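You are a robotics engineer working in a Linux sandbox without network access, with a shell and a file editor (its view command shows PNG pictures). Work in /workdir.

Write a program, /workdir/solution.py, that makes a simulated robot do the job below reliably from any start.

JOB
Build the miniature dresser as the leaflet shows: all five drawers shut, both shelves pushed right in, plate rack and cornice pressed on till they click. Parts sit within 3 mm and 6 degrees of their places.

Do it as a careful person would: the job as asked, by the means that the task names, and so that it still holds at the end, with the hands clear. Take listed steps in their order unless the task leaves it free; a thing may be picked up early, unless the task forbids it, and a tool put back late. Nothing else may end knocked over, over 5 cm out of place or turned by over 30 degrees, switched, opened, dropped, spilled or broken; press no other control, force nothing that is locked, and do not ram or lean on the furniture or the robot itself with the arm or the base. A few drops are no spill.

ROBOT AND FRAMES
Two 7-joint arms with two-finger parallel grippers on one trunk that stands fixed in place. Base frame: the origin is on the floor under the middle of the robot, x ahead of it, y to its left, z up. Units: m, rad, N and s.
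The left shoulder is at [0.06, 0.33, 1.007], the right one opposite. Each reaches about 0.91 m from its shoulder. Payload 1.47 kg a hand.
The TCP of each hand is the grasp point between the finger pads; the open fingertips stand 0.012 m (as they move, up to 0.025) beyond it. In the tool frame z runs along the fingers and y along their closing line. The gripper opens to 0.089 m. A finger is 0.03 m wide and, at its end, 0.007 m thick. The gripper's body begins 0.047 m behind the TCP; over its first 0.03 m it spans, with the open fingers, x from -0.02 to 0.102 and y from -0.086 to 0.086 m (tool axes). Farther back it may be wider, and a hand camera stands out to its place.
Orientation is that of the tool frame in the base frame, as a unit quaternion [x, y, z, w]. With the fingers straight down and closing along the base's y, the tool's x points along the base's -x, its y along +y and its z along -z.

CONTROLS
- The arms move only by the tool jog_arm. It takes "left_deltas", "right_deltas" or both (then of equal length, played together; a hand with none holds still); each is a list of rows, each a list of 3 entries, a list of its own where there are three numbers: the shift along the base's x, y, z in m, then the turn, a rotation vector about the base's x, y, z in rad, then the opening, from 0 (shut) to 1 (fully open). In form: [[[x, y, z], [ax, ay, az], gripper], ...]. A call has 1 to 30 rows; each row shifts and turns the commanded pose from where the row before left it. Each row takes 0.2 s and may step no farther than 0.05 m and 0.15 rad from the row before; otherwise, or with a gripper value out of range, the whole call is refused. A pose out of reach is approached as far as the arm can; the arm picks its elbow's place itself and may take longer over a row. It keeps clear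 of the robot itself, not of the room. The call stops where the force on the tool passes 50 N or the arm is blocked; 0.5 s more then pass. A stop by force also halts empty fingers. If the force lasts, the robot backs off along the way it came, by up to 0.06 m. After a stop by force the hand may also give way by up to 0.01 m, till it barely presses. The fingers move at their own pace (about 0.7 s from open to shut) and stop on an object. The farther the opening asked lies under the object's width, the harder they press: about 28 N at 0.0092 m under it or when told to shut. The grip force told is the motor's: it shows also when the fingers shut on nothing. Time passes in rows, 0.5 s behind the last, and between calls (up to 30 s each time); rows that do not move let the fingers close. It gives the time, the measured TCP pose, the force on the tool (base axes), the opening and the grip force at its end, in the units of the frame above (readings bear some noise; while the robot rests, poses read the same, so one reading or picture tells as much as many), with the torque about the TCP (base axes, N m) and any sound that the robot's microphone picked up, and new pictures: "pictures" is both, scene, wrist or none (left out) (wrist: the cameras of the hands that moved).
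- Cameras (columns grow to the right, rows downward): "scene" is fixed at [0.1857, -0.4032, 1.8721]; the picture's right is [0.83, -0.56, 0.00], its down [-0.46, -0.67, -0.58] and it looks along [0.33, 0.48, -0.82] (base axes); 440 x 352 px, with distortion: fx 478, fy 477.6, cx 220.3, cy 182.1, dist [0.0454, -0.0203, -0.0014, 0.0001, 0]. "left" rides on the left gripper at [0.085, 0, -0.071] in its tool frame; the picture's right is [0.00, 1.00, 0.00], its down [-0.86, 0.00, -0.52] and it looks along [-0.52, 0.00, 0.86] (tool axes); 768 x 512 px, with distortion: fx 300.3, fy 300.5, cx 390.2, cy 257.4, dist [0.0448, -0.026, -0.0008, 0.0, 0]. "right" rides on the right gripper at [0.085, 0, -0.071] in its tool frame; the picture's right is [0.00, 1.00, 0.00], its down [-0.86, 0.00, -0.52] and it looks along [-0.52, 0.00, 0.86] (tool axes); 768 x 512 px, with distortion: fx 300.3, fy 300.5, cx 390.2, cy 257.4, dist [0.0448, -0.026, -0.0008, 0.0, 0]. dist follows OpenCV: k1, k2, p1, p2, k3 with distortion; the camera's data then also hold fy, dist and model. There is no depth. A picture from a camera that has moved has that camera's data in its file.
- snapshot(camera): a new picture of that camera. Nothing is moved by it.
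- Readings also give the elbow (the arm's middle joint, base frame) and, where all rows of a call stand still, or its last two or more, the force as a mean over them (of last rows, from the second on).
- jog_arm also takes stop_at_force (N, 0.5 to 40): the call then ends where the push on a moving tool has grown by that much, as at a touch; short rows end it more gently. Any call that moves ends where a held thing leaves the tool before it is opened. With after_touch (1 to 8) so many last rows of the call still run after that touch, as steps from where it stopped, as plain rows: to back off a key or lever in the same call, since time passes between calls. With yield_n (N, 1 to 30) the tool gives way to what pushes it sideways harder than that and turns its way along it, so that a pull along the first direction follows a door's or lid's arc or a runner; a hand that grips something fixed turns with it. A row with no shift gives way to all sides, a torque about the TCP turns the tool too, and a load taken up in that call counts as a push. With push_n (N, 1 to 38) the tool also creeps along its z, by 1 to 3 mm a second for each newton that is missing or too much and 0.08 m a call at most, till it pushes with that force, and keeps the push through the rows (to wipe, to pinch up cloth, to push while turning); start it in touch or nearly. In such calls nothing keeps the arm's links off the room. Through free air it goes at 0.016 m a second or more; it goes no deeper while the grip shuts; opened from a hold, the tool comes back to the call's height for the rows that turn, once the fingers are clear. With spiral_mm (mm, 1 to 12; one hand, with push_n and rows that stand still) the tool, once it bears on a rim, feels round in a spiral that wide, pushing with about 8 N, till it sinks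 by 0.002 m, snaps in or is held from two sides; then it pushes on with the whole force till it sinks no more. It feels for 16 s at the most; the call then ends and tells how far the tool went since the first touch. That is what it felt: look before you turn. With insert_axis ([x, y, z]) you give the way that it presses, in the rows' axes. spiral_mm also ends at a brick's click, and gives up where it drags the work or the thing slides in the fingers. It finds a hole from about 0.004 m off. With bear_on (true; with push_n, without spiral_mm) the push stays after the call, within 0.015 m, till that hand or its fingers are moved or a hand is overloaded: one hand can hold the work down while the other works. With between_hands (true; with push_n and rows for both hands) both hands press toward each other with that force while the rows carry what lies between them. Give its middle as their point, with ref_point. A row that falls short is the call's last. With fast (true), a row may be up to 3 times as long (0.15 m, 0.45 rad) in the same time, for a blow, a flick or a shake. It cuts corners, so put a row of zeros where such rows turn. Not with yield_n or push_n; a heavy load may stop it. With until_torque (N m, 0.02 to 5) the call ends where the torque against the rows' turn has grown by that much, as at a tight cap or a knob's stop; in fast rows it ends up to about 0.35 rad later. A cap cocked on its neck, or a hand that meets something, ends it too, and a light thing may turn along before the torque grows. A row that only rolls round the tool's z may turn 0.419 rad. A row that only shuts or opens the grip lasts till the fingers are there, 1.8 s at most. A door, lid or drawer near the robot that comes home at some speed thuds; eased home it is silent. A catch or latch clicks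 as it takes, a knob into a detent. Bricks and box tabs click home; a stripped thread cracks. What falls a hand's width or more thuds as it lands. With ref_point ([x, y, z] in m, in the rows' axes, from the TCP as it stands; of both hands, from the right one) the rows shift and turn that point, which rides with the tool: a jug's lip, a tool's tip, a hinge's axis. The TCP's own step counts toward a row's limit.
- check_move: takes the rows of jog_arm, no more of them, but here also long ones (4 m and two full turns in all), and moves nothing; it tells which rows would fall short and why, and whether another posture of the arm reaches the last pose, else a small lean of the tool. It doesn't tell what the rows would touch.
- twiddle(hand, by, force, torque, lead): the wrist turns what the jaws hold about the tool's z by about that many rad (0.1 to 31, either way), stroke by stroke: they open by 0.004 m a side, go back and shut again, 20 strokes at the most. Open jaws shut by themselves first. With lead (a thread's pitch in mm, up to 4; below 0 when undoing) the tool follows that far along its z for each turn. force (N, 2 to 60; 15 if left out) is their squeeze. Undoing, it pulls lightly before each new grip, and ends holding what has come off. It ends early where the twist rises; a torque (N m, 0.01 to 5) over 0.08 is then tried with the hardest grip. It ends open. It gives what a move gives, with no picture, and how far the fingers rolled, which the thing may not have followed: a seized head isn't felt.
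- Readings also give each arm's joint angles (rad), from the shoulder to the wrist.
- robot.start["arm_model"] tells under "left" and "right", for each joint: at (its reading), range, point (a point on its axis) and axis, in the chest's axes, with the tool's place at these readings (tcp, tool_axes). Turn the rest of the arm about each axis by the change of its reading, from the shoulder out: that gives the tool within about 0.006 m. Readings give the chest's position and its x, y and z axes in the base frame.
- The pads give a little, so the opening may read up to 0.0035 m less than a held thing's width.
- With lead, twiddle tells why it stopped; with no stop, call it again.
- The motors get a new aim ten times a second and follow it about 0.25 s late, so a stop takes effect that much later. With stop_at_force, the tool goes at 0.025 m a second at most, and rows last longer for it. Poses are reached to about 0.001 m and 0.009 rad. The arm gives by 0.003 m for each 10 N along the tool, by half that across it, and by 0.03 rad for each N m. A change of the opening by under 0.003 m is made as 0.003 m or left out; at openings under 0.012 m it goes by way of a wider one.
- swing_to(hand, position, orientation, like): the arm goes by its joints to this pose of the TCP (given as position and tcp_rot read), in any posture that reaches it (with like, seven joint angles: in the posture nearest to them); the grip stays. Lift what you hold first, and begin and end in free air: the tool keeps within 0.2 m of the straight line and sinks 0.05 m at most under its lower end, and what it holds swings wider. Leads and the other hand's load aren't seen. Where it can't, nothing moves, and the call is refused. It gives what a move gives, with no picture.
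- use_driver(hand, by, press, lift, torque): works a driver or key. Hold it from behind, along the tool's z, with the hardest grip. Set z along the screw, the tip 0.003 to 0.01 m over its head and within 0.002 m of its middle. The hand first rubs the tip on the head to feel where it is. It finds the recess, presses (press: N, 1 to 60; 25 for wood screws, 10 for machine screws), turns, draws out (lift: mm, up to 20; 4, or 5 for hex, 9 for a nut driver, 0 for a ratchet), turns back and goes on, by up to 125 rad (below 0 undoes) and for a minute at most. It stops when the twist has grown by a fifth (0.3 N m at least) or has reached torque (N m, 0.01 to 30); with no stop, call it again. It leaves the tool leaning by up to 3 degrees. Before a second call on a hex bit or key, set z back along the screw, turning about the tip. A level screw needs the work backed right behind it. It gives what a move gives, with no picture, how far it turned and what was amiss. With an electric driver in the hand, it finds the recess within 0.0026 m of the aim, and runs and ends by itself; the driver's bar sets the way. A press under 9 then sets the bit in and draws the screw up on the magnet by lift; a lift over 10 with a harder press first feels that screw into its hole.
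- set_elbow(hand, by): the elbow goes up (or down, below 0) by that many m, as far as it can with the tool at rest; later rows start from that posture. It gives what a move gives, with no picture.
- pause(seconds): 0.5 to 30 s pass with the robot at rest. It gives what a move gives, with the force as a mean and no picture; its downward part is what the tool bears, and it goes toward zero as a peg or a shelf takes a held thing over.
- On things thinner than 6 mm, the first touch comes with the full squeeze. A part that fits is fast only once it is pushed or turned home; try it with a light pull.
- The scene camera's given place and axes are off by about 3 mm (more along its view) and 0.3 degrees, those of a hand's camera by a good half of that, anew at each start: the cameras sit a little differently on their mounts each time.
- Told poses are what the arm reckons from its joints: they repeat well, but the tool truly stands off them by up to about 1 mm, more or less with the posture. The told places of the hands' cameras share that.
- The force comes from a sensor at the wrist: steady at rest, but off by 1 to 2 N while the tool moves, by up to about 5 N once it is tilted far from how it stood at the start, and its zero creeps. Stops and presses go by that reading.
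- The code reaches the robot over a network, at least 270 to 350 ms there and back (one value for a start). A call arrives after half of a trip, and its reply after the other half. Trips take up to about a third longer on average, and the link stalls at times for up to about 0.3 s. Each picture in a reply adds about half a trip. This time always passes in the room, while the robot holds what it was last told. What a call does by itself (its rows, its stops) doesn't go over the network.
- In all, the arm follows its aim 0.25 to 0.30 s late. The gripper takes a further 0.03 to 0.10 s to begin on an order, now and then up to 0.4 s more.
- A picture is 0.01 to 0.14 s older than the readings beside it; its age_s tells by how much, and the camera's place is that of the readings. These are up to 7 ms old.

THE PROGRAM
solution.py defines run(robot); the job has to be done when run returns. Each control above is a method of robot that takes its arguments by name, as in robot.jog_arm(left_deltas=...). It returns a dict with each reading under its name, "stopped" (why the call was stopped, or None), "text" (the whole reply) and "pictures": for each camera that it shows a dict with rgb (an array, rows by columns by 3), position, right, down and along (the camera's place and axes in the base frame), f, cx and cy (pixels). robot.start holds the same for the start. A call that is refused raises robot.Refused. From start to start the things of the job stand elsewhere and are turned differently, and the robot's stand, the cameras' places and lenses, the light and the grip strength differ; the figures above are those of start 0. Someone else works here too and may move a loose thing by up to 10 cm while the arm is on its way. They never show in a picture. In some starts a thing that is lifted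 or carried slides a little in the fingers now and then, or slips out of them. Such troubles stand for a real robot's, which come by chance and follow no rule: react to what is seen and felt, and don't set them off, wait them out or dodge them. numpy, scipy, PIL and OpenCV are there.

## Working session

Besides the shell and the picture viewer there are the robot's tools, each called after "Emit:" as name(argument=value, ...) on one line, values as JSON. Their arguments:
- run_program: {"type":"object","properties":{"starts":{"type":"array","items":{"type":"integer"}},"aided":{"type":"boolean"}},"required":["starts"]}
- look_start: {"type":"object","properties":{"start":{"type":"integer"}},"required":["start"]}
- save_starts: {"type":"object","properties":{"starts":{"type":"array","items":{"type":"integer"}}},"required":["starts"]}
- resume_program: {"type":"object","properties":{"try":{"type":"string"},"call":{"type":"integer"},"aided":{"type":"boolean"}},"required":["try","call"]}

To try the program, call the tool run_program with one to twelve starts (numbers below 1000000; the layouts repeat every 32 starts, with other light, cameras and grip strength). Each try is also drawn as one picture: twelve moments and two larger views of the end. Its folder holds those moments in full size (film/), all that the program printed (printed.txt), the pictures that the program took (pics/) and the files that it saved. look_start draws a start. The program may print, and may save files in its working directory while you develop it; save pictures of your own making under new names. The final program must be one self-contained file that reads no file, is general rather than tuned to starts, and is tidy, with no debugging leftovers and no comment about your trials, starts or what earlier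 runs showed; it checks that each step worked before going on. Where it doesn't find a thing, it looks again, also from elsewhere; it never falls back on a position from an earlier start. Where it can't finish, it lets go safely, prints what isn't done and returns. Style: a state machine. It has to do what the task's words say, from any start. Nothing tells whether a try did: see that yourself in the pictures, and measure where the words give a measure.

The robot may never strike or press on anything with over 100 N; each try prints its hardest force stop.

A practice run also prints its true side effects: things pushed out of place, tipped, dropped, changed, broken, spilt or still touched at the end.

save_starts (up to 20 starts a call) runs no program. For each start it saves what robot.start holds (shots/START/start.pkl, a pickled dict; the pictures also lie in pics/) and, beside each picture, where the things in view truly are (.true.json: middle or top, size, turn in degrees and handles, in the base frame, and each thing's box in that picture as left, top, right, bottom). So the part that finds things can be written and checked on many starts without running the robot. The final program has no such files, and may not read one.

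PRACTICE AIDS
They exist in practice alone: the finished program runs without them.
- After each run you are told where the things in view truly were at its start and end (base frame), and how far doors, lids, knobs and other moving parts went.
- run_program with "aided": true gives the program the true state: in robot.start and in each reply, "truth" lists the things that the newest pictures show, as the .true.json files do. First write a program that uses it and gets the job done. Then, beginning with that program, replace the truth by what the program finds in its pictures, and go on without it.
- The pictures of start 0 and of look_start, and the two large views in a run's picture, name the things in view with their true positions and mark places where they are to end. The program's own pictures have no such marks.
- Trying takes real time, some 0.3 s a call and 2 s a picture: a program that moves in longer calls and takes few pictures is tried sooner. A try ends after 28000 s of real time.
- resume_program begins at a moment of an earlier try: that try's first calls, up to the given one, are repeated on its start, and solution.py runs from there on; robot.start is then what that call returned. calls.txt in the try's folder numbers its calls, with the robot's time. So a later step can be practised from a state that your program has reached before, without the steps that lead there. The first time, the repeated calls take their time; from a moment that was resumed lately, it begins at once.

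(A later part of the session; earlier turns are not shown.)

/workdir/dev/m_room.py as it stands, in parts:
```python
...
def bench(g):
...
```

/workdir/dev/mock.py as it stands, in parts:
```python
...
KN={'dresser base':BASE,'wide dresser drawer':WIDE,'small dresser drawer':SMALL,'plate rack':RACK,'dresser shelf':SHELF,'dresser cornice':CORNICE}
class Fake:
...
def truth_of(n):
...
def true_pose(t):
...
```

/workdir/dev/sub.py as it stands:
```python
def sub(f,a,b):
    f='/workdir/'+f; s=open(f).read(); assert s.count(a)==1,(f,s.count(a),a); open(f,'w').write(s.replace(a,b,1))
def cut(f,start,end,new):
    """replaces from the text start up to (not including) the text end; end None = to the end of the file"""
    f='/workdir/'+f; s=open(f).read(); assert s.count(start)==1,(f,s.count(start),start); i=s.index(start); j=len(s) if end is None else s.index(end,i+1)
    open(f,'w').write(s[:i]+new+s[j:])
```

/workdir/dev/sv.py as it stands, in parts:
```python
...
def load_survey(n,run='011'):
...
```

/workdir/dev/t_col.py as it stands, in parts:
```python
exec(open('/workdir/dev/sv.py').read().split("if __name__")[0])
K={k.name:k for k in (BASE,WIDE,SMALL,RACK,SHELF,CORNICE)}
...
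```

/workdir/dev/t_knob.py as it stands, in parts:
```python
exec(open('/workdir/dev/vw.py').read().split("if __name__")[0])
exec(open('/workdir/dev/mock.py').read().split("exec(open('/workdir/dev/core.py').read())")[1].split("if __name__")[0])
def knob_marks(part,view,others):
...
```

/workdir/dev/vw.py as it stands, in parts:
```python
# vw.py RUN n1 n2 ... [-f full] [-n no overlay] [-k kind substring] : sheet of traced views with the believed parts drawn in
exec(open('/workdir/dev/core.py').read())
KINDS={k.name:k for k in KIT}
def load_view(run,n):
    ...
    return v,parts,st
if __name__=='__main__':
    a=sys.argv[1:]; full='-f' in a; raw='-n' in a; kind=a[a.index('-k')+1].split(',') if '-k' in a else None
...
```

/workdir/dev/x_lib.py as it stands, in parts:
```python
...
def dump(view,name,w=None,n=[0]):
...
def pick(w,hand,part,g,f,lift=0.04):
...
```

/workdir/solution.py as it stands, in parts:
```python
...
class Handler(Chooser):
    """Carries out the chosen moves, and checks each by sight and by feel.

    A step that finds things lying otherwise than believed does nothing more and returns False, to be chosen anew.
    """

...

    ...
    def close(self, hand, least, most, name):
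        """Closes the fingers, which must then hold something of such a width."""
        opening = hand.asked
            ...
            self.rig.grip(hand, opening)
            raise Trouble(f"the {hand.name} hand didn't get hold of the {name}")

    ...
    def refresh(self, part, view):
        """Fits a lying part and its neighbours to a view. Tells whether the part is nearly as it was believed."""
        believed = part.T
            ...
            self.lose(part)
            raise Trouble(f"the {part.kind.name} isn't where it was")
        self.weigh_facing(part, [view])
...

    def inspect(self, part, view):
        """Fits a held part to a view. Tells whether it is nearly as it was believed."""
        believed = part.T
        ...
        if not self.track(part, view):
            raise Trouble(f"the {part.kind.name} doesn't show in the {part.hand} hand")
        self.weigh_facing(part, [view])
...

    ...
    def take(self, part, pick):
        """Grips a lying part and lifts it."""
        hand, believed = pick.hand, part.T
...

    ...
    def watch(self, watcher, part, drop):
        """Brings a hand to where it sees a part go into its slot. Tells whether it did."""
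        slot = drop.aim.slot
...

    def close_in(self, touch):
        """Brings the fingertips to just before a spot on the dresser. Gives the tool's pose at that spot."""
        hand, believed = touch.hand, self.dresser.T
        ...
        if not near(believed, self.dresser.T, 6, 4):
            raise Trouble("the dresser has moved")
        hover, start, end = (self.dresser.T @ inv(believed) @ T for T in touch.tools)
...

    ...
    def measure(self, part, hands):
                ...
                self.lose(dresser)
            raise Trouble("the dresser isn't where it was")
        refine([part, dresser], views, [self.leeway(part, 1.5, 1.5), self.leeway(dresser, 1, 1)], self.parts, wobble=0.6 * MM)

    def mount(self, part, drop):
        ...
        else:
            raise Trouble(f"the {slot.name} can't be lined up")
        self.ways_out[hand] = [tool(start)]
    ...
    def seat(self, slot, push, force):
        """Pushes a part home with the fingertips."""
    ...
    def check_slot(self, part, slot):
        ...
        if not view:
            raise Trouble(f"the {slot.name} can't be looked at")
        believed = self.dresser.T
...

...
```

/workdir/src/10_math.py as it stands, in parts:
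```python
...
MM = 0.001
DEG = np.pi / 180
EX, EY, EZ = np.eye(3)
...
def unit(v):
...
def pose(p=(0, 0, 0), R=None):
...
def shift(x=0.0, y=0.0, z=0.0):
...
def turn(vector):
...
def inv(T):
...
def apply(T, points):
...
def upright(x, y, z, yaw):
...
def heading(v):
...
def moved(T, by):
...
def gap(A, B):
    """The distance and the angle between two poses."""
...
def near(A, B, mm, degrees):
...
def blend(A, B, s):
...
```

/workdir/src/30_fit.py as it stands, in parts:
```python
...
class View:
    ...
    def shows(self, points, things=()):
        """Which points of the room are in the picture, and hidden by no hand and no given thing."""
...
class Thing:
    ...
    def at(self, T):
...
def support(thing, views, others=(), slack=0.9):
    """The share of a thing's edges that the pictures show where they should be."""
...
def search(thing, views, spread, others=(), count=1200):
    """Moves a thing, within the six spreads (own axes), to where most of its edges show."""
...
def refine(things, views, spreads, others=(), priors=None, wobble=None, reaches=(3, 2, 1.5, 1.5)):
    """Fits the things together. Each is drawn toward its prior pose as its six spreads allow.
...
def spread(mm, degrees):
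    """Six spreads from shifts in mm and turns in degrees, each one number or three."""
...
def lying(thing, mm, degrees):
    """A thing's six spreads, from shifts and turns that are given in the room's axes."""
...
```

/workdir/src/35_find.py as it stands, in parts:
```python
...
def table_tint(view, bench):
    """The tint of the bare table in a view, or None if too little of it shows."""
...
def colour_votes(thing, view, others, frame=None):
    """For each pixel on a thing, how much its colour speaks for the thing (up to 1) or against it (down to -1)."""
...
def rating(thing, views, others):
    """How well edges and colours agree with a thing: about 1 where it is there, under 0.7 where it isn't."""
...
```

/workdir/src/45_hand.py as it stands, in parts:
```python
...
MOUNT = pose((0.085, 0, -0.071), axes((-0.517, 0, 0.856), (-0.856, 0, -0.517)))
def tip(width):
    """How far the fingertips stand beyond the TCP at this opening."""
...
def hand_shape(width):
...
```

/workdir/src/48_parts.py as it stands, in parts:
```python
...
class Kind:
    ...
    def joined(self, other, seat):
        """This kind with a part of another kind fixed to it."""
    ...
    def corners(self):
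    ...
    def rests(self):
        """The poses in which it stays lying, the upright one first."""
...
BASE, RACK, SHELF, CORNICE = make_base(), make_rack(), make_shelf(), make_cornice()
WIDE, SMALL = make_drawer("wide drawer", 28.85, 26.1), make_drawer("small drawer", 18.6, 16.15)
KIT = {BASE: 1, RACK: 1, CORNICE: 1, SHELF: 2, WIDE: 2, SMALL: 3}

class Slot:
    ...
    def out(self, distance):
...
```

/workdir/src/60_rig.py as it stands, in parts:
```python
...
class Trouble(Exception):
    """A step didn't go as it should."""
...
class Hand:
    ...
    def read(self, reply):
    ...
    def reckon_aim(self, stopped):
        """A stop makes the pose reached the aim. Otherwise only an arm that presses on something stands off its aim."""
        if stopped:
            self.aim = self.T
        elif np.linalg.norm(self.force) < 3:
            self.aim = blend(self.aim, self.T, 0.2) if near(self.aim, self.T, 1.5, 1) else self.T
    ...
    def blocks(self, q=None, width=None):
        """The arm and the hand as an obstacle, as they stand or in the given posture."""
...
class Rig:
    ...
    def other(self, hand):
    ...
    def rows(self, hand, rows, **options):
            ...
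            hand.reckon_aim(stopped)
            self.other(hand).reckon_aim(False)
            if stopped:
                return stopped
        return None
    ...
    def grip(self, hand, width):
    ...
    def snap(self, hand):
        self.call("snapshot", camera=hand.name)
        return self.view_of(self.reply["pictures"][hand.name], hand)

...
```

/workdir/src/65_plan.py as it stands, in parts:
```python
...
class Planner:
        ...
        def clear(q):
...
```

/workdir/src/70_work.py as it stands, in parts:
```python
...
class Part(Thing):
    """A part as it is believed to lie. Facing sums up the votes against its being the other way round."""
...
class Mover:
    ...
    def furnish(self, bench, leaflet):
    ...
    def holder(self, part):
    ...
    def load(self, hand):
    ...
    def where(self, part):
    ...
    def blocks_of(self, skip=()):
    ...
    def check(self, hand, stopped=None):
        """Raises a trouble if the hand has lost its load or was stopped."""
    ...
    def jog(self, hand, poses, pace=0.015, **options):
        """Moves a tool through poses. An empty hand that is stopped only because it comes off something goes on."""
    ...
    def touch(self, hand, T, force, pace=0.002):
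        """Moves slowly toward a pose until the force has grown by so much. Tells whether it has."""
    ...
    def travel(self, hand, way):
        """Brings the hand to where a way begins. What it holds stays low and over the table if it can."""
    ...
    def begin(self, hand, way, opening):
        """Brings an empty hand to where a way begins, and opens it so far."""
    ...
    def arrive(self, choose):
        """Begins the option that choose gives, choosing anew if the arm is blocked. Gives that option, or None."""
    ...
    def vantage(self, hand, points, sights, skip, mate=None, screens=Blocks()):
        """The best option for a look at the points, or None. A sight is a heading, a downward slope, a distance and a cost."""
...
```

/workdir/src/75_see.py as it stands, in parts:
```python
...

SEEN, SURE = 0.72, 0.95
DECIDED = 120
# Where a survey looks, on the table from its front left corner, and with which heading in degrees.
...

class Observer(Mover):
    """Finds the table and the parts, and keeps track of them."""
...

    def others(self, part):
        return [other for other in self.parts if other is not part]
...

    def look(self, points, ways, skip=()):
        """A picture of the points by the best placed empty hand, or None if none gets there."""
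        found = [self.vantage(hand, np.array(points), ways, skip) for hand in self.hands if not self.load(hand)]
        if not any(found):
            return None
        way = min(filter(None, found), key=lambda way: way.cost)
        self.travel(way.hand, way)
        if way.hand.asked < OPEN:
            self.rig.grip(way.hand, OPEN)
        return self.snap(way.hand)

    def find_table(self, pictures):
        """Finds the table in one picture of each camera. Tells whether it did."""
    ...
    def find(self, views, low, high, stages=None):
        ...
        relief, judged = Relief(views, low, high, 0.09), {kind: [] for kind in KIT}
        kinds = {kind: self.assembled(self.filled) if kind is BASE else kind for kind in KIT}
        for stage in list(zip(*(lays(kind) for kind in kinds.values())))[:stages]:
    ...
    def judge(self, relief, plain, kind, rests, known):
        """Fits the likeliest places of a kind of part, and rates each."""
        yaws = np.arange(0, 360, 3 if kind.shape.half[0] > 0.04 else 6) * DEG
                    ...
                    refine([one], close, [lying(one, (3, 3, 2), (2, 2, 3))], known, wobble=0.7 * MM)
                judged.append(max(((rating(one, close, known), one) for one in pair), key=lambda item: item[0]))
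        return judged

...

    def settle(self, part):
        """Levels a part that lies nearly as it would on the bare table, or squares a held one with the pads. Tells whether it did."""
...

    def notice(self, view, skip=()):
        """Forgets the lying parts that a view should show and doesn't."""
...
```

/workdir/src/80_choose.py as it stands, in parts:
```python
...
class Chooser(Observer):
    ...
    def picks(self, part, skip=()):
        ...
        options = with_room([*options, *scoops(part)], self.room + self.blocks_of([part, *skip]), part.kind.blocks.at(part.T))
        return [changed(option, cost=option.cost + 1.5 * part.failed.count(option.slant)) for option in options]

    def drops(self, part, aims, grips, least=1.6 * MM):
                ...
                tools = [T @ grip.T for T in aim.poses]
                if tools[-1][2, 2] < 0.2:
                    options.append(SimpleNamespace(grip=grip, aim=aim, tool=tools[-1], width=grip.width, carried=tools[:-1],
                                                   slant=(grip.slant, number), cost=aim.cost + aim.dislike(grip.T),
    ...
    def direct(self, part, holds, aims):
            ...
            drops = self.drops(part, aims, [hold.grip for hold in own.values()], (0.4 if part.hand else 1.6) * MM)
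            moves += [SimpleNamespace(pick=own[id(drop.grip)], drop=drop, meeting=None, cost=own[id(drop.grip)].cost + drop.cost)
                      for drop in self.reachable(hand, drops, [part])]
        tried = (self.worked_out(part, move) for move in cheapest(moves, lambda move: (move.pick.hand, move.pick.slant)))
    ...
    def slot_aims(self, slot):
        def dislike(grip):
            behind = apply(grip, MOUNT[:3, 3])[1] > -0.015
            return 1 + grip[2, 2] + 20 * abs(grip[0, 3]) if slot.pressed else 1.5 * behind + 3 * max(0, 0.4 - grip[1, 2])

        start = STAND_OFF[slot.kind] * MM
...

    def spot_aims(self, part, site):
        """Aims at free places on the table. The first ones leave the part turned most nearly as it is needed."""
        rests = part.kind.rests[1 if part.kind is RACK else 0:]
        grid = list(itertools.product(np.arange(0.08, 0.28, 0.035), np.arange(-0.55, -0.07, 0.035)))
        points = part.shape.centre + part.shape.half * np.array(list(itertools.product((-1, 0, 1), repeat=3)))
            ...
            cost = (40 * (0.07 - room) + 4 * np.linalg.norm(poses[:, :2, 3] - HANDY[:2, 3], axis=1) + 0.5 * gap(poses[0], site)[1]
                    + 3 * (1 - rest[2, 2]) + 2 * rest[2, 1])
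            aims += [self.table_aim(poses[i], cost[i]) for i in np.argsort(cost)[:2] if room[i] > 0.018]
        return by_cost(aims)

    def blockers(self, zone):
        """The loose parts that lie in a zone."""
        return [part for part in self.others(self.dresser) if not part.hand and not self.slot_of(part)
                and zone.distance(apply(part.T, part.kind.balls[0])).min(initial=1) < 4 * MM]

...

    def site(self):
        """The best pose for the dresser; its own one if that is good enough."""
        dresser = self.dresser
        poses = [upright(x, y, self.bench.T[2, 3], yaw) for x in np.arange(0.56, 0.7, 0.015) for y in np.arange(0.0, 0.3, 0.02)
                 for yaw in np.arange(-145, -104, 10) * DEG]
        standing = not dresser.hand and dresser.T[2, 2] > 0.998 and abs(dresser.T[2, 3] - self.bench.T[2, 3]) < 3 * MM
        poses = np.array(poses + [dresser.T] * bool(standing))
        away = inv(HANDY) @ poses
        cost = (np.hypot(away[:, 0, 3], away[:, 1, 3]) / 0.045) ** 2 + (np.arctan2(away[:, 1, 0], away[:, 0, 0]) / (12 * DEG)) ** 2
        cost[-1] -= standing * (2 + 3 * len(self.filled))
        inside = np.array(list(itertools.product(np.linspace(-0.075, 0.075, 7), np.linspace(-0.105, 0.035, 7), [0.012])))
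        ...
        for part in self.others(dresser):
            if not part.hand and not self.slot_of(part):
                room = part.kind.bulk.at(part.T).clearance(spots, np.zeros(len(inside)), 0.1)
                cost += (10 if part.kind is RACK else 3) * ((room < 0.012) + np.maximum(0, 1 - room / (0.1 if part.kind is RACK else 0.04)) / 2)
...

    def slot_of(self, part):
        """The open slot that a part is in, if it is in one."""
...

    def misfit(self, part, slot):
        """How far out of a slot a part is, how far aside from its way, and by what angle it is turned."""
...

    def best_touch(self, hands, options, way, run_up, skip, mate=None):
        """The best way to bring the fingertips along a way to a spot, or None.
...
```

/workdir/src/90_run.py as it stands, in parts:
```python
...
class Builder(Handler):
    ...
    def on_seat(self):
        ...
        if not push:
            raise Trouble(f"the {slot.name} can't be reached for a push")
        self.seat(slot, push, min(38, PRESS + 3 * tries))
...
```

```bash
cd /workdir; cat > /tmp/e2.py <<'EOF'
exec(open('/workdir/dev/sub.py').read())
sub('src/60_rig.py','''            self.other(hand).reckon_aim(False)
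            if stopped:
''','''            if stopped:
                self.other(hand).reckon_aim(False)
''')
f='src/75_see.py'
sub(f,'''SEEN, SURE = 0.72, 0.95
''','''SEEN, SURE, CERTAIN = 0.72, 0.95, 1.1
''')
cut(f,'''class Observer(Mover):''','''    def others(self''','''def assembled(fitted):
    """The base with the parts of some slots, each so far out."""
    return functools.reduce(lambda kind, slot: kind.joined(slot.kind, slot.out(fitted[slot])), fitted, BASE)


class Observer(Mover):
    """Finds the table and the parts, and keeps track of them.

    Fitted tells for each slot that has its part how far out that is. Done are the slots that have been checked.
    """

    def __init__(self, robot):
        super().__init__(robot)
        self.fitted, self.done, self.ghosts = {}, set(), []

    @property
    def dresser(self):
        return next((part for part in self.parts if part.plain is BASE), None)

    def fit(self, slot, out):
        """Takes the part of a slot as riding with the base, so far out; with None, as not being there."""
        self.fitted[slot] = out
        if out is None:
            del self.fitted[slot]
        if self.dresser:
            self.dresser.kind = assembled(self.fitted)
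            self.dresser.shape = self.dresser.kind.shape

    def lose(self, part):
        if part is self.dresser:
            self.done.clear()
        super().lose(part)

    def missing(self, kind):
        return KIT[kind] - sum(part.plain is kind for part in self.parts) - sum(slot.kind is kind for slot in self.fitted)

''')
cut(f,'''    def look(self, points''','''    def find_table(''','''    def look(self, points, ways, skip=()):
        """A picture of the points by the best placed empty hand, or None if none gets there."""
        def choose():
            found = (self.vantage(hand, np.array(points), ways, skip) for hand in self.hands if not self.load(hand))
            return min(filter(None, found), key=lambda option: option.cost, default=None)
        option = self.arrive(choose)
        return option and self.snap(option.hand)

''')
sub(f,'self.assembled(self.filled) if kind is BASE','assembled(self.fitted) if kind is BASE')
sub(f,'''        """Fits the likeliest places of a kind of part, and rates each."""''','''        """Fits the likeliest places of a kind of part, and rates each. A drawer's plain sides fit too easily, and count for less."""''')
sub(f,'''                judged.append(max(((rating(one, close, known), one) for one in pair), key=lambda item: item[0]))
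''','''                handicap = 0.14 * (plain in DRAWERS and part.T[2, 2] < 0.7)
                judged.append(max(((rating(one, close, known) - handicap, one) for one in pair), key=lambda item: item[0]))
''')
cut(f,'''    def settle(self, part):''','''    def notice(''','''    def squared(self, part):
        """A part's pose when levelled on the bare table or, if held, squared with the pads; None if it is far from that."""
        if part.hand:
            closing = part.T[:3, np.abs(part.T[1, :3]).argmax()]
            square = turn(np.cross(closing * np.sign(closing[1]), EY)) @ part.T
            return square if near(square, part.T, 5, 2.5) else None
        rest = max(part.kind.rests, key=lambda rest: rest[2, :3] @ part.T[2, :3])
        square = upright(*apply(part.T, part.shape.centre)[:2], self.bench.T[2, 3], heading((part.T @ inv(rest))[:, 0])) @ rest
        if part.plain is BASE and rest is part.kind.rests[0]:
            square[:2, 3] = part.T[:2, 3]
        return square if np.abs(apply(square, part.kind.corners) - apply(part.T, part.kind.corners))[:, 2].max() < 3 * MM else None

    def settle(self, part):
        square = self.squared(part)
        part.T = part.T if square is None else square

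    def leeway(self, part, mm, degrees):
        """The spreads of a part that may have slid and turned so far on the table or between the pads. The dresser may rock."""
        if self.squared(part) is None:
            return spread(mm, degrees)
        if part.hand:
            return lying(part, (mm, 0.7, mm), (0.15, degrees, 0.15))
        tilt = 0.7 if part.plain is BASE else 0.1
        return lying(part, (mm, mm, 1.0), (tilt, tilt, degrees))

    def weigh_facing(self, part, views):
        """Counts the views' votes on which way round a part is, and turns it if they tell against it."""
        by_knob = part.kind in DRAWERS and part.twin[1, 1] < 0
        if by_knob or part.facing < 3 * DECIDED:
            votes = knob_votes if by_knob else facing_votes
            part.facing = min(3 * DECIDED, part.facing + sum(votes(part, part.twin, view, self.others(part)) for view in views))
        if part.facing < 0:
            part.T, part.facing = part.T @ part.twin, -part.facing

    def track(self, part, view):
        """Fits a known part to a view, searching ever wider as long as that rates clearly better. Tells whether it is there."""
        others, margin = self.others(part), 0.08 if part.hand else 0.03
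        best, found = SEEN - 0.05 - margin, None
        reaches = [self.leeway(part, 1.5, 1), self.leeway(part, 3.5, 3), self.leeway(part, 12, 12), spread(6, 8)]
        for reach, tries in zip(reaches, (0, 1200, 4000, 4000)):
            trial = part.at(part.T)
            if tries:
                self.settle(trial)
                search(trial, [view], reach, others, tries)
            refine([trial], [view], [reach / 1.5], others)
            score = rating(trial, [view], others)
            if score > best + margin:
                best, found = score, trial.T
            if best > CERTAIN + 0.05 * (not tries):
                break
        part.T = part.T if found is None else found
        return found is not None

''')
sub('src/48_parts.py','''KIT = {BASE''','''DRAWERS = (WIDE, SMALL)
KIT = {BASE''')
EOF
python3 /tmp/e2.py
cat > dev/t_find.py <<'EOF'
exec(open('/workdir/dev/vw.py').read().split("if __name__")[0])
exec(open('/workdir/dev/sv.py').read().split("if __name__")[0].split('\n',1)[1])
exec(open('/workdir/dev/mock.py').read().split("exec(open('/workdir/dev/core.py').read())")[1].split("if __name__")[0])
for a in sys.argv[1:]:
    n=a.split('/')[-1]; r=Fake(n); w=Observer(r); t=time.time()
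    if '/' in a:
        st=None; views=[]
        for k in range(1,12):
            v,parts,st=load_view(a,k)
            if parts and views and len(views)>=7: break
            views.append(v)
            if parts: break
        views=views[-7:]; truth=truth_of(int(n)%32); w.furnish(st['bench'],st['leaflet'])
    else:
        views,truth,bT=load_survey(n); w.find_table(r.start['pictures'])
        tints=[table_tint(v,bT) for v in views]
        for i,v in enumerate(views): v.table=np.median([x for x in (tints[:4] if i<4 else tints[4:]) if x is not None],0)
        refine([w.bench], views, [spread((5, 5, 0.5), (0, 0, 0.4))], wobble=1 * MM, reaches=(8, 5, 3, 2))
        search(w.leaflet, views, spread((45, 35, 0), (0, 0, 7)), (), 6000); refine([w.leaflet], views, [spread((5, 5, 0), (0, 0, 1))], wobble=1 * MM)
        w.furnish(w.bench.T,w.leaflet.T)
    w.find(views,*apply(w.bench.T,WORK_AREA)); o=[]
    for p in sorted(w.parts,key=lambda p:p.kind.name):
        tt=[x for x in truth if KN.get(x['name']) is p.kind]; c=apply(p.T,p.shape.centre); x=min(tt,key=lambda x:np.linalg.norm(c-x['centre']))
        d,ang=gap(p.T@pose(p.shape.centre),true_pose(x)@pose(p.shape.centre)); bad=d>0.004 or ang>5*DEG
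        if bad or p.kind is CORNICE or p.facing<120: o.append('%s%s %.0f,%.0f r%.2f f%d'%('!'*int(bad),p.kind.name[:2],d*1000,ang/DEG,rating(p,w.nearest(p,views),w.others(p)),p.facing))
    print(a,'%.0fs'%(time.time()-t),len(w.parts),' | '.join(o),flush=True)
EOF
(OMP_NUM_THREADS=1 python3 dev/t_find.py 1 3 5 11 13 16/0 16/1 16/2 > /tmp/f1.txt 2>&1 &) ; (OMP_NUM_THREADS=1 python3 dev/t_find.py 23 28 30 31 16/3 16/5 16/6 4 > /tmp/f2.txt 2>&1 &) ; sleep 5; cat /tmp/f1.txt /tmp/f2.txt
```

```text
(no output)
```

```bash
cd /workdir; cat > /tmp/e3.py <<'EOF'
exec(open('/workdir/dev/sub.py').read())
f='src/80_choose.py'
sub(f,'part.failed.count(','part.failed_grips.count(')
sub(f,'''                if tools[-1][2, 2] < 0.2:
''','''                if tools[-1][2, 2] < 0.2 and aim.dislike(grip.T) < np.inf:
''')
sub(f,'''            moves += [SimpleNamespace(pick=own[id(drop.grip)], drop=drop, meeting=None, cost=own[id(drop.grip)].cost + drop.cost)
''','''            awkward = 1.5 * (hand is self.rig.right and part.kind in DRAWERS and aims[0].slot is not None)
            moves += [SimpleNamespace(pick=own[id(drop.grip)], drop=drop, meeting=None, cost=own[id(drop.grip)].cost + drop.cost + awkward)
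''')
sub(f,'''        def dislike(grip):
            behind = apply(grip, MOUNT[:3, 3])[1] > -0.015
            return 1 + grip[2, 2] + 20 * abs(grip[0, 3]) if slot.pressed else 1.5 * behind + 3 * max(0, 0.4 - grip[1, 2])
''','''        """What is pressed on is best held from above at its middle. What slides in has to have the camera in front of it."""
        def dislike(grip):
            if slot.pressed:
                return 1 + grip[2, 2] + 20 * abs(grip[0, 3])
            return 3 * max(0, 0.4 - grip[1, 2]) if apply(grip, MOUNT[:3, 3])[1] < -0.015 else np.inf
''')
sub(f,'''    def spot_aims(self, part, site):''','''    def spot_aims(self, part, site, rests=None):''')
sub(f,'''        rests = part.kind.rests[1 if part.kind is RACK else 0:]
''','''        rests = rests or part.kind.rests[1 if part.kind is RACK else 0:]
''')
sub(f,'''                    + 3 * (1 - rest[2, 2]) + 2 * rest[2, 1])
''','''                    + 3 * (1 - rest[2, 2]) + 2 * rest[2, 1])
            for T in part.old_places:
                cost += 6 * (np.linalg.norm(poses[:, :3, 3] - T[:3, 3], axis=1) < 0.04) * (gap(poses[0], T)[1] < 25 * DEG)
''')
sub(f,'''    def blockers(self, zone):''','''    def dump(self, part):
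        """The way to bring a held part down to a free place with the tool upright, however the part then lies; or None."""
        hand, hanging = self.holder(part), pose(R=leaning(0, 0, 0)) @ part.T
        rest = moved(hanging, EZ * (2 * MM - min(apply(hanging, part.kind.corners)[:, 2].min(), -tip(0) - 2 * MM)))
        others, planner = self.fixtures + self.blocks_of([part]), self.planner(hand)
        paths = (np.array(aim.poses) @ inv(part.T) for aim in self.spot_aims(part, HANDY, [rest]))
        free = (tools for tools in paths if hand_room(others, tools, np.full(2, part.pinched + WIDER[1])).min() > 5 * MM)
        return next(filter(None, map(planner.best, free)), None)

    def blockers(self, zone):''')
sub(f,'''if not part.hand and not self.slot_of(part)
                and zone''','''if not part.hand
                and zone''')
sub(f,'''    def site(self):''','''    def stands(self):
        return not self.dresser.hand and self.dresser.T[2, 2] > 0.998 and abs(self.dresser.T[2, 3] - self.bench.T[2, 3]) < 4 * MM

    def site(self):''')
sub(f,'''        dresser = self.dresser
        poses = [upright''','''        dresser, standing = self.dresser, self.stands()
        poses = [upright''')
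sub(f,'''        standing = not dresser.hand and dresser.T[2, 2] > 0.998 and abs(dresser.T[2, 3] - self.bench.T[2, 3]) < 3 * MM
''','')
sub(f,'len(self.filled)','len(self.fitted)')
sub(f,'''            if not part.hand and not self.slot_of(part):
''','''            if not part.hand:
''')
cut(f,'    def slot_of(self, part):','    def misfit(','')
cut(f,'    def best_touch(',None,'''    def best_touch(self, hands, options, way, run_up, mate=None):
        """The best way to bring the fingertips along a way to a spot, or None.

        An option is a cost, the spot, the tool's axes and its opening, all in the dresser's frame.
        """
        frame, found = self.dresser.T, []
        offsets = [EZ * up - way * back for up, back in ((0.01, run_up + 0.025), (0, run_up + 0.008), (0, 0))]
        touches = [SimpleNamespace(tools=[frame @ moved(T, by) for by in offsets], frame=frame, opening=width, cost=cost, slant=R.tobytes())
                   for cost, spot, R, width in options for T in [fingertips(spot, R, way, width)]]
        tools, openings = np.array([touch.tools for touch in touches]), np.array([touch.opening for touch in touches])
        for hand in hands:
            planner = self.planner(hand, mate=mate)
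            room = np.min([hand_room(planner.obstacles, tools[:, i], openings) + allowed for i, allowed in enumerate((0, 0, 0.004))], 0)
            free = (changed(touch, cost=touch.cost + 150 * max(0, 0.008 - gap)) for touch, gap in zip(touches, room) if gap > 1 * MM)
            ways = ((touch, planner.best(touch.tools)) for touch in cheapest(free, lambda touch: touch.slant, 2))
            found += itertools.islice((changed(touch, hand=hand, way=way, cost=touch.cost + 0.5 * way.cost) for touch, way in ways if way), 10)
        return min(found, key=lambda touch: touch.cost, default=None)

    def push(self, slot, hands):
        """The best way to push a drawer or a shelf home with the fingertips, or None."""
        top, out = slot.kind.shape.high[2], self.fitted[slot]
        options = [(abs(slant - 45) / 10, apply(slot.seat, (0, 0, min(0.6 * top, top - 7 * MM))), leaning(90, slant, roll), 0.014)
                   for slant in (30, 45, 60, 75) for roll in (0, 180)]
        self.fit(slot, None)
        push = self.best_touch(hands, options, slot.way, max(0, out))
        self.fit(slot, out)
        return push

    def clasp(self, hands, middle=0.0, mate=None):
        """The best way to grip the top of the rack or the cornice from front and back, or None."""
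        top = max(self.fitted, key=lambda slot: slot.seat[2, 3] + slot.kind.shape.high[2])
        bounds = top.kind.shape
        spot, width = apply(top.out(self.fitted[top]), (0, bounds.centre[1], bounds.high[2] - 0.012)), 2 * bounds.half[1]
        options = [(slant / 40 + 30 * abs(x - middle), spot + EX * x, leaning(azimuth, slant, roll), width + WIDER[2])
                   for azimuth in (0, 180) for slant in (0, 15, 30, 45) for roll in (0, 180) for x in (-0.04, -0.02, 0, 0.02, 0.04)]
        clasp = self.best_touch(hands, options, -EZ, 0.012, mate)
        return clasp and changed(clasp, width=width)

    def taken_by(self, option):
        """The room that an arm takes along a drop or a push."""
        hand, way = option.hand, option.way
        return sum((hand_shape(option.opening).at(T) for T in option.tools), hand.blocks(way.first) + hand.blocks(way.last))

    def brace(self, slot, work):
        """The best way for one hand to hold the dresser while the other does a drop or a push at a slot; or None.

        On the bare base the shut fingers bear. Once the rack is on, they grip the top.
        """
        hands, middle, mate = [self.rig.other(work.hand)], slot.seat[0, 3], self.taken_by(work).at(np.eye(4), 3 * MM)
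        if any(other.pressed for other in self.fitted):
            return self.clasp(hands, middle, mate)
        options = [(slant / 40 + 20 * abs(x - middle), np.array([x, 0.004, BASE.shape.high[2]]), leaning(azimuth, slant, roll), 0.0)
                   for azimuth in range(-30, 211, 30) for slant in (20, 35, 50, 62) for roll in (0, 90, 180, 270)
                   for x in (-0.04, -0.02, 0, 0.02, 0.04)]
        brace = self.best_touch(hands, options, -EZ, 0, mate)
        return brace and changed(brace, width=None)
''')
EOF
python3 /tmp/e3.py
cat > src/85_handle.py <<'EOF'


# ---------------------------------------------------------------- handling parts

GUARD, BEAR, PRESS = 14, 9, 28
# How far the arm gives for each newton, and how much of that it gives outward when it presses down.
GIVE, OUTWARD = 0.55 * MM, 0.3
# How far aside of its way, in the two directions across it, a part is led in at each attempt.
ATTEMPTS = np.array([(0, 0), (0, 0), (0, 0.8), (0, -0.8)]) * MM


class Handler(Chooser):
    """Carries out the chosen moves, and checks each by sight and by feel.

    A step that finds things lying otherwise than believed does nothing more and returns False, to be chosen anew.
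    """

    def __init__(self, robot):
        super().__init__(robot)
        self.ways_out, self.clicked = {}, set()

    def enter(self, hand, T, way_out):
        """Moves gently into a tight place, and notes the way out of it and the opening for that."""
        self.ways_out[hand] = way_out, hand.asked
        self.jog(hand, [T], 0.005, stop_at_force=GUARD)

    def relax(self, hand):
        """Takes the strain off an arm that presses on something."""
        for _ in range(2):
            if not near(hand.aim, hand.T, 1.5, 1):
                self.jog(hand, [hand.T], 0.006)

    def leave(self, hand):
        if hand in self.ways_out:
            self.relax(hand)
            way_out, opening = self.ways_out.pop(hand)
            if opening > hand.asked and not self.load(hand):
                self.rig.grip(hand, opening)
            self.jog(hand, way_out, 0.008)

    def close(self, hand, least, most, name):
        """Closes the fingers, which must then hold something of such a width."""
        self.rig.grip(hand, 0)
        if not max(least - 3 * MM, least / 2) < hand.width < most + 3 * MM:
            raise Trouble(f"the {hand.name} hand didn't get hold of the {name}")

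    def let_go(self, hand, part, opening):
        self.relax(hand)
        part.T, part.hand, part.troubles = self.where(part), None, 0
        self.ways_out[hand] = [hand.T @ shift(z=-BACK)], opening
        self.leave(hand)

    def bear(self, hand, force):
        """Presses down step by step, keeping the tool over its spot, until the force has grown by so much."""
        spot, before = hand.T[:3, 3], hand.force[2]
        down = OUTWARD * unit((hand.arm.shoulder - spot) * (1, 1, 0)) - EZ
        for _ in range(8):
            missing, aside = force - (hand.force[2] - before), (spot - hand.T[:3, 3]) * (1, 1, 0)
            if (missing < 2 and np.linalg.norm(aside) < 1.2 * MM) or spot[2] - hand.T[2, 3] > 0.014:
                break
            self.jog(hand, [moved(hand.aim, aside + down * GIVE * min(missing, 11))], 0.003)

    def refresh(self, part, view):
        """Fits a lying part and its neighbours to a view. Tells whether the part is nearly as it was believed."""
        believed = part.T
        self.notice(view, [part])
        if not self.track(part, view):
            self.ghosts.append((part.plain, part.T))
            self.lose(part)
            raise Trouble(f"the {part.kind.name} isn't where it was")
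        self.weigh_facing(part, [view])
        self.settle(part)
        for other in self.others(part):
            close = not other.hand and other.kind.bulk.at(other.T).distance(apply(part.T, part.shape.corners())).min() < 0.05
            if close and view.shows(apply(other.T, other.shape.corners()), [part]).mean() > 0.6 and self.track(other, view):
                self.settle(other)
        return near(believed, part.T, 6, 6)

    def inspect(self, part, view):
        """Fits a held part to a view. Tells whether it is nearly as it was believed."""
        believed = part.T
        self.notice(view)
        if not self.track(part, view):
            raise Trouble(f"the {part.kind.name} doesn't show in the {part.hand} hand")
        self.weigh_facing(part, [view])
        return near(believed, part.T, 4, 5)

    def study(self, part):
        """Takes a close, low look at a lying part, from one end or the other."""
        side = heading(part.T[:, 1] + part.T[:, 2]) / DEG + (30, 150, -60)[part.looks % 3]
        part.looks += 1
        distance = 0.14 + part.shape.half.max()
        view = self.look(apply(part.T, part.shape.corners()), sights(side, 35, distance) + sights(side + 180, 35, distance), [part])
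        if view:
            self.refresh(part, view)

    def take(self, part, pick):
        """Grips a lying part and lifts it."""
        hand, believed = pick.hand, part.T
        self.begin(hand, pick.way, pick.opening)
        if not self.refresh(part, self.snap(hand)):
            return False
        if part.facing < DECIDED / 2 and part.looks < 3:
            self.study(part)
            return False
        approach, tool, *carried = (part.T @ inv(believed) @ T for T in pick.tools)
        others = self.room + self.blocks_of([part])
        part.failed_grips.append(pick.slant)
        if hand_room(others, np.array([tool, tool, blend(approach, tool, 0.5)]), np.array([pick.width, pick.opening, pick.opening])).min() < 0.3 * MM:
            return False
        self.jog(hand, [approach, blend(approach, tool, 0.4)], 0.01)
        self.enter(hand, tool, [approach])
        self.close(hand, pick.grip.width, pick.width, part.kind.name)
        part.old_places.append(part.T)
        part.T, part.hand, part.pinched = inv(pick.grip.T), hand.name, pick.grip.width
        self.ways_out[hand] = carried[-1:], pick.opening
        self.jog(hand, carried, 0.006)
        del self.ways_out[hand]
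        self.rig.grip(hand, 0)
        self.check(hand)
        self.inspect(part, self.snap(hand))
        part.failed_grips.pop()
        return True

    def hand_over(self, part, move):
        giver, taker, meeting = move.pick.hand, move.drop.hand, move.meeting
        self.travel(giver, meeting.giving)
        believed = part.T
        if not self.inspect(part, self.snap(giver)):
            return False
        self.begin(taker, meeting.taking, move.opening)
        self.check(giver)
        self.inspect(part, self.snap(taker))
        if not near(believed, part.T, 7, 7):
            return False
        tool = self.where(part) @ move.drop.grip.T
        self.jog(taker, [tool @ shift(z=-BACK), tool @ shift(z=-0.6 * BACK)], 0.01)
        self.enter(taker, tool, [tool @ shift(z=-BACK)])
        self.close(taker, move.width, move.width, part.kind.name)
        del self.ways_out[taker]
        self.ways_out[giver] = [giver.T @ shift(z=-BACK)], part.pinched + WIDER[1]
        part.T, part.hand, part.pinched = inv(move.drop.grip.T), taker.name, move.width
        self.leave(giver)
        self.check(taker)
        self.inspect(part, self.snap(taker))
        return True

    def set_down(self, part, drop):
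        hand, (hover, T) = drop.hand, drop.aim.poses
        self.travel(hand, drop.way)
        if not self.inspect(part, self.snap(hand)) or self.gone:
            return False
        self.jog(hand, [hover @ inv(part.T), moved(T, EZ * 0.012) @ inv(part.T)], 0.01)
        self.enter(hand, moved(T, -EZ * 0.7 * MM) @ inv(part.T), [hover @ inv(part.T)])
        self.let_go(hand, part, drop.opening)
        self.refresh(part, self.snap(hand))
        return True

    def put_down(self, part):
        """Lets go of a held part just over the table, however it then lies."""
        hand, way = self.holder(part), self.dump(part)
        if way:
            with contextlib.suppress(Blocked):
                self.travel(hand, way)
        lowest = min(apply(self.where(part), part.kind.corners)[:, 2].min(), hand.T[2, 3] - tip(0) - 2 * MM)
        self.touch(hand, moved(hand.T, EZ * (self.bench.T[2, 3] + 1 * MM - lowest)), 6, 0.005)
        self.let_go(hand, part, part.pinched + WIDER[1])
        self.lose(part)

    def slot_sights(self, slot):
        ahead = heading(self.dresser.T[:, 1]) / DEG
        return [sight for side in (-40, 40) for sight in sights(ahead + side, 25, 0.16 + slot.kind.shape.half[0], 20)]

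    def watch(self, hand, part, drop):
        """Brings a hand to where it sees a part go into its slot. Tells whether it did."""
        slot = drop.aim.slot
        points = np.vstack([apply(self.dresser.T @ slot.out(out), slot.nose) for out in (STAND_OFF[slot.kind] * MM, slot.free + 2 * MM)])
        return bool(self.arrive(lambda: self.vantage(hand, points, self.slot_sights(slot), [part], self.taken_by(drop),
                                                     hand_shape(drop.width).at(drop.tools[1]))))

    def spot_dresser(self, view):
        if not self.dresser or not self.track(self.dresser, view):
            if self.dresser:
                self.lose(self.dresser)
            raise Trouble("the dresser isn't where it was")

    def close_in(self, touch):
        """Brings the fingertips to just before a spot on the dresser. Gives the tool's pose at that spot."""
        self.spot_dresser(self.snap(touch.hand))
        if not near(touch.frame, self.dresser.T, 9, 5):
            self.settle(self.dresser)
            raise Trouble("the dresser has moved")
        hover, start, end = (self.dresser.T @ inv(touch.frame) @ T for T in touch.tools)
        self.enter(touch.hand, start, [start, hover])
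        return end

    def lay_on(self, touch):
        """Brings a hand onto the dresser's top, and grips that if the touch has a width."""
        self.jog(touch.hand, [self.close_in(touch)], 0.004, stop_at_force=GUARD)
        if touch.width:
            self.close(touch.hand, touch.width, touch.width, "dresser")

    def hold_down(self, slot, work):
        """Has the other hand hold the dresser, so that it neither slides nor tips. Tells whether it does."""
        brace = self.arrive(lambda: self.brace(slot, work))
        if brace:
            self.lay_on(brace)
            self.bear(brace.hand, BEAR / 2 if brace.width else BEAR)
        return bool(brace)

    def measure(self, part, watcher=None):
        """Fits a held part and the dresser together in new pictures. Its own hand's camera places the dresser."""
        hand, dresser = self.holder(part), self.dresser
        views = [self.snap(hand)]
        self.check(hand)
        self.inspect(part, views[0])
        self.spot_dresser(views[0])
        if watcher:
            view, seen = self.snap(watcher), dresser.at(dresser.T)
            self.parts[self.parts.index(dresser)] = seen
            agrees = self.track(seen, view) and near(seen.T @ pose(dresser.shape.centre), dresser.T @ pose(dresser.shape.centre), 5, 1.5)
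            self.parts[self.parts.index(seen)] = dresser
            view.camera = dresser.T @ inv(seen.T) @ view.camera
            if agrees and self.track(part, view):
                self.weigh_facing(part, [view])
                views.append(view)
        refine([part, dresser], views, [self.leeway(part, 1.5, 1.5), self.leeway(dresser, 1, 1)], self.parts, wobble=0.6 * MM)

    def tool_for(self, part, slot, out, aside=(0, 0)):
        """The tool's pose that puts a held part so far out of its slot, and so far aside from its way."""
        return self.dresser.T @ moved(slot.out(out), EX * aside[0] + np.cross(EX, slot.way) * aside[1]) @ inv(part.T)

    def line_up(self, part, slot, watcher):
        for _ in range(5):
            T = self.tool_for(part, slot, STAND_OFF[slot.kind] * MM)
            if not near(T, self.holder(part).T, 60, 12):
                break
            self.jog(self.holder(part), [T], 0.006)
            self.measure(part, watcher)
            _, aside, angle = self.misfit(part, slot)
            if aside < 1.5 * MM and angle < 1.2 * DEG:
                return
        raise Trouble(f"the {slot.name} can't be lined up")

    def lead_in(self, part, drop, watcher, aside):
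        """Leads a part that is lined up into its slot. Tells whether it went in; if not, it is drawn back."""
        hand, slot = drop.hand, drop.aim.slot
        self.ways_out[hand] = [self.tool_for(part, slot, STAND_OFF[slot.kind] * MM)], drop.opening
        self.jog(hand, [self.tool_for(part, slot, slot.free + 3 * MM, aside)], 0.003)
        self.touch(hand, self.tool_for(part, slot, slot.free - 5 * MM, aside), 6)
        self.measure(part, watcher)
        out, off, angle = self.misfit(part, slot)
        went_in = out < slot.free - 2.5 * MM and off < 3 * MM and angle < 5 * DEG
        if went_in and not slot.pressed:
            if self.touch(hand, moved(hand.aim, self.dresser.T[:3, :3] @ slot.way * (out - drop.aim.left)), GUARD, 0.003):
                self.measure(part, watcher)
                went_in = self.misfit(part, slot)[0] < drop.aim.left + 7 * MM
        if not went_in:
            self.leave(hand)
        return went_in

    def mount(self, part, drop):
        """Brings a held part into its slot and lets it go, while the other hand holds the dresser or watches."""
        hand, slot, helper = drop.hand, drop.aim.slot, self.rig.other(drop.hand)
        self.travel(hand, drop.way)
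        self.measure(part)
        if self.gone or not near(self.tool_for(part, slot, STAND_OFF[slot.kind] * MM), drop.tools[1], 8, 5):
            return False
        drop.way = self.planner(hand, skip=[part]).best(drop.tools, hand.q) or drop.way
        if not slot.pressed and self.hold_down(slot, drop):
            watcher = helper if slot.kind is SHELF else None
        else:
            watcher = helper if self.watch(helper, part, drop) else None
        clicks = self.rig.clicks
        for aside in ATTEMPTS:
            self.line_up(part, slot, watcher)
            try:
                if self.lead_in(part, drop, watcher, aside):
                    break
            except Trouble:
                if part not in self.parts:
                    self.fit(slot, slot.free / 2)
                raise
        else:
            raise Trouble(f"the {slot.name} doesn't go in")
        if slot.pressed:
            self.press(hand, slot, clicks)
        self.parts.remove(part)
        self.fit(slot, drop.aim.left)
        self.let_go(hand, part, drop.opening)
        self.leave(helper)
        self.settle(self.dresser)
        return True

    def press(self, hand, slot, clicks):
        """Presses on a gripped part; harder, if no click has been heard beyond so many."""
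        self.bear(hand, PRESS)
        if self.rig.clicks == clicks:
            self.bear(hand, 10)
        if self.rig.clicks > clicks:
            self.clicked.add(slot)

    def press_again(self, slot, middle):
        clasp = self.arrive(lambda: self.clasp(self.hands, middle))
        if not clasp:
            raise Trouble(f"the {slot.name} can't be gripped for a press")
        self.lay_on(clasp)
        self.press(clasp.hand, slot, self.rig.clicks)
        self.leave(clasp.hand)

    def push_home(self, slot, braced):
        push = self.arrive(lambda: self.push(slot, self.hands))
        if not push:
            raise Trouble(f"the {slot.name} can't be reached for a push")
        if braced:
            self.hold_down(slot, push)
        self.touch(push.hand, moved(self.close_in(push), self.dresser.T[:3, :3] @ slot.way * (2 + 2 * braced) * MM), GUARD, 0.003)
        self.fit(slot, 0.0)
        self.leave(push.hand)
        self.leave(self.rig.other(push.hand))

    def gauge(self, slot, view):
        """How far out of its slot a view shows a part, or None if it doesn't show there."""
        rest = Part(assembled({other: out for other, out in self.fitted.items() if other is not slot}), self.dresser.T)
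        others, outs = [rest, *self.others(self.dresser)], np.arange(-1 * MM, slot.free, 1.5 * MM)
        trials = [Part(slot.kind, rest.T @ slot.out(out)) for out in outs]
        part = trials[np.argmax([support(trial, [view], others, 1.5) for trial in trials] - np.abs(outs - self.fitted[slot]))]
        play = spread(np.where(slot.way != 0, 2, 0.3), (0.5, 1, 0.3) if slot.pressed else (0.5, 0.3, 1))
        refine([part, rest], [view], [play, self.leeway(self.dresser, 1, 1)], others)
        votes = colour_votes(part, view, others)
        if rating(part, [view], others) < SEEN or votes.sum() < 0:
            return None
        return ((apply(slot.seat, slot.nose) - apply(inv(rest.T) @ part.T, slot.nose)) @ slot.way).max()

    def view_slot(self, slot):
        view = self.look(apply(self.dresser.T @ slot.seat, slot.kind.shape.corners()), self.slot_sights(slot), [self.dresser])
        if not view:
            raise Trouble(f"the {slot.name} can't be looked at")
        self.notice(view, [self.dresser])
        self.spot_dresser(view)
        return view
EOF
cat /tmp/f1.txt /tmp/f2.txt
```

```text
1 51s 10 co 2,0 r0.91 f212 | pl 1,3 r0.84 f4
3 26s 10 co 1,0 r1.06 f14
23 25s 10 co 1,0 r1.15 f186
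```

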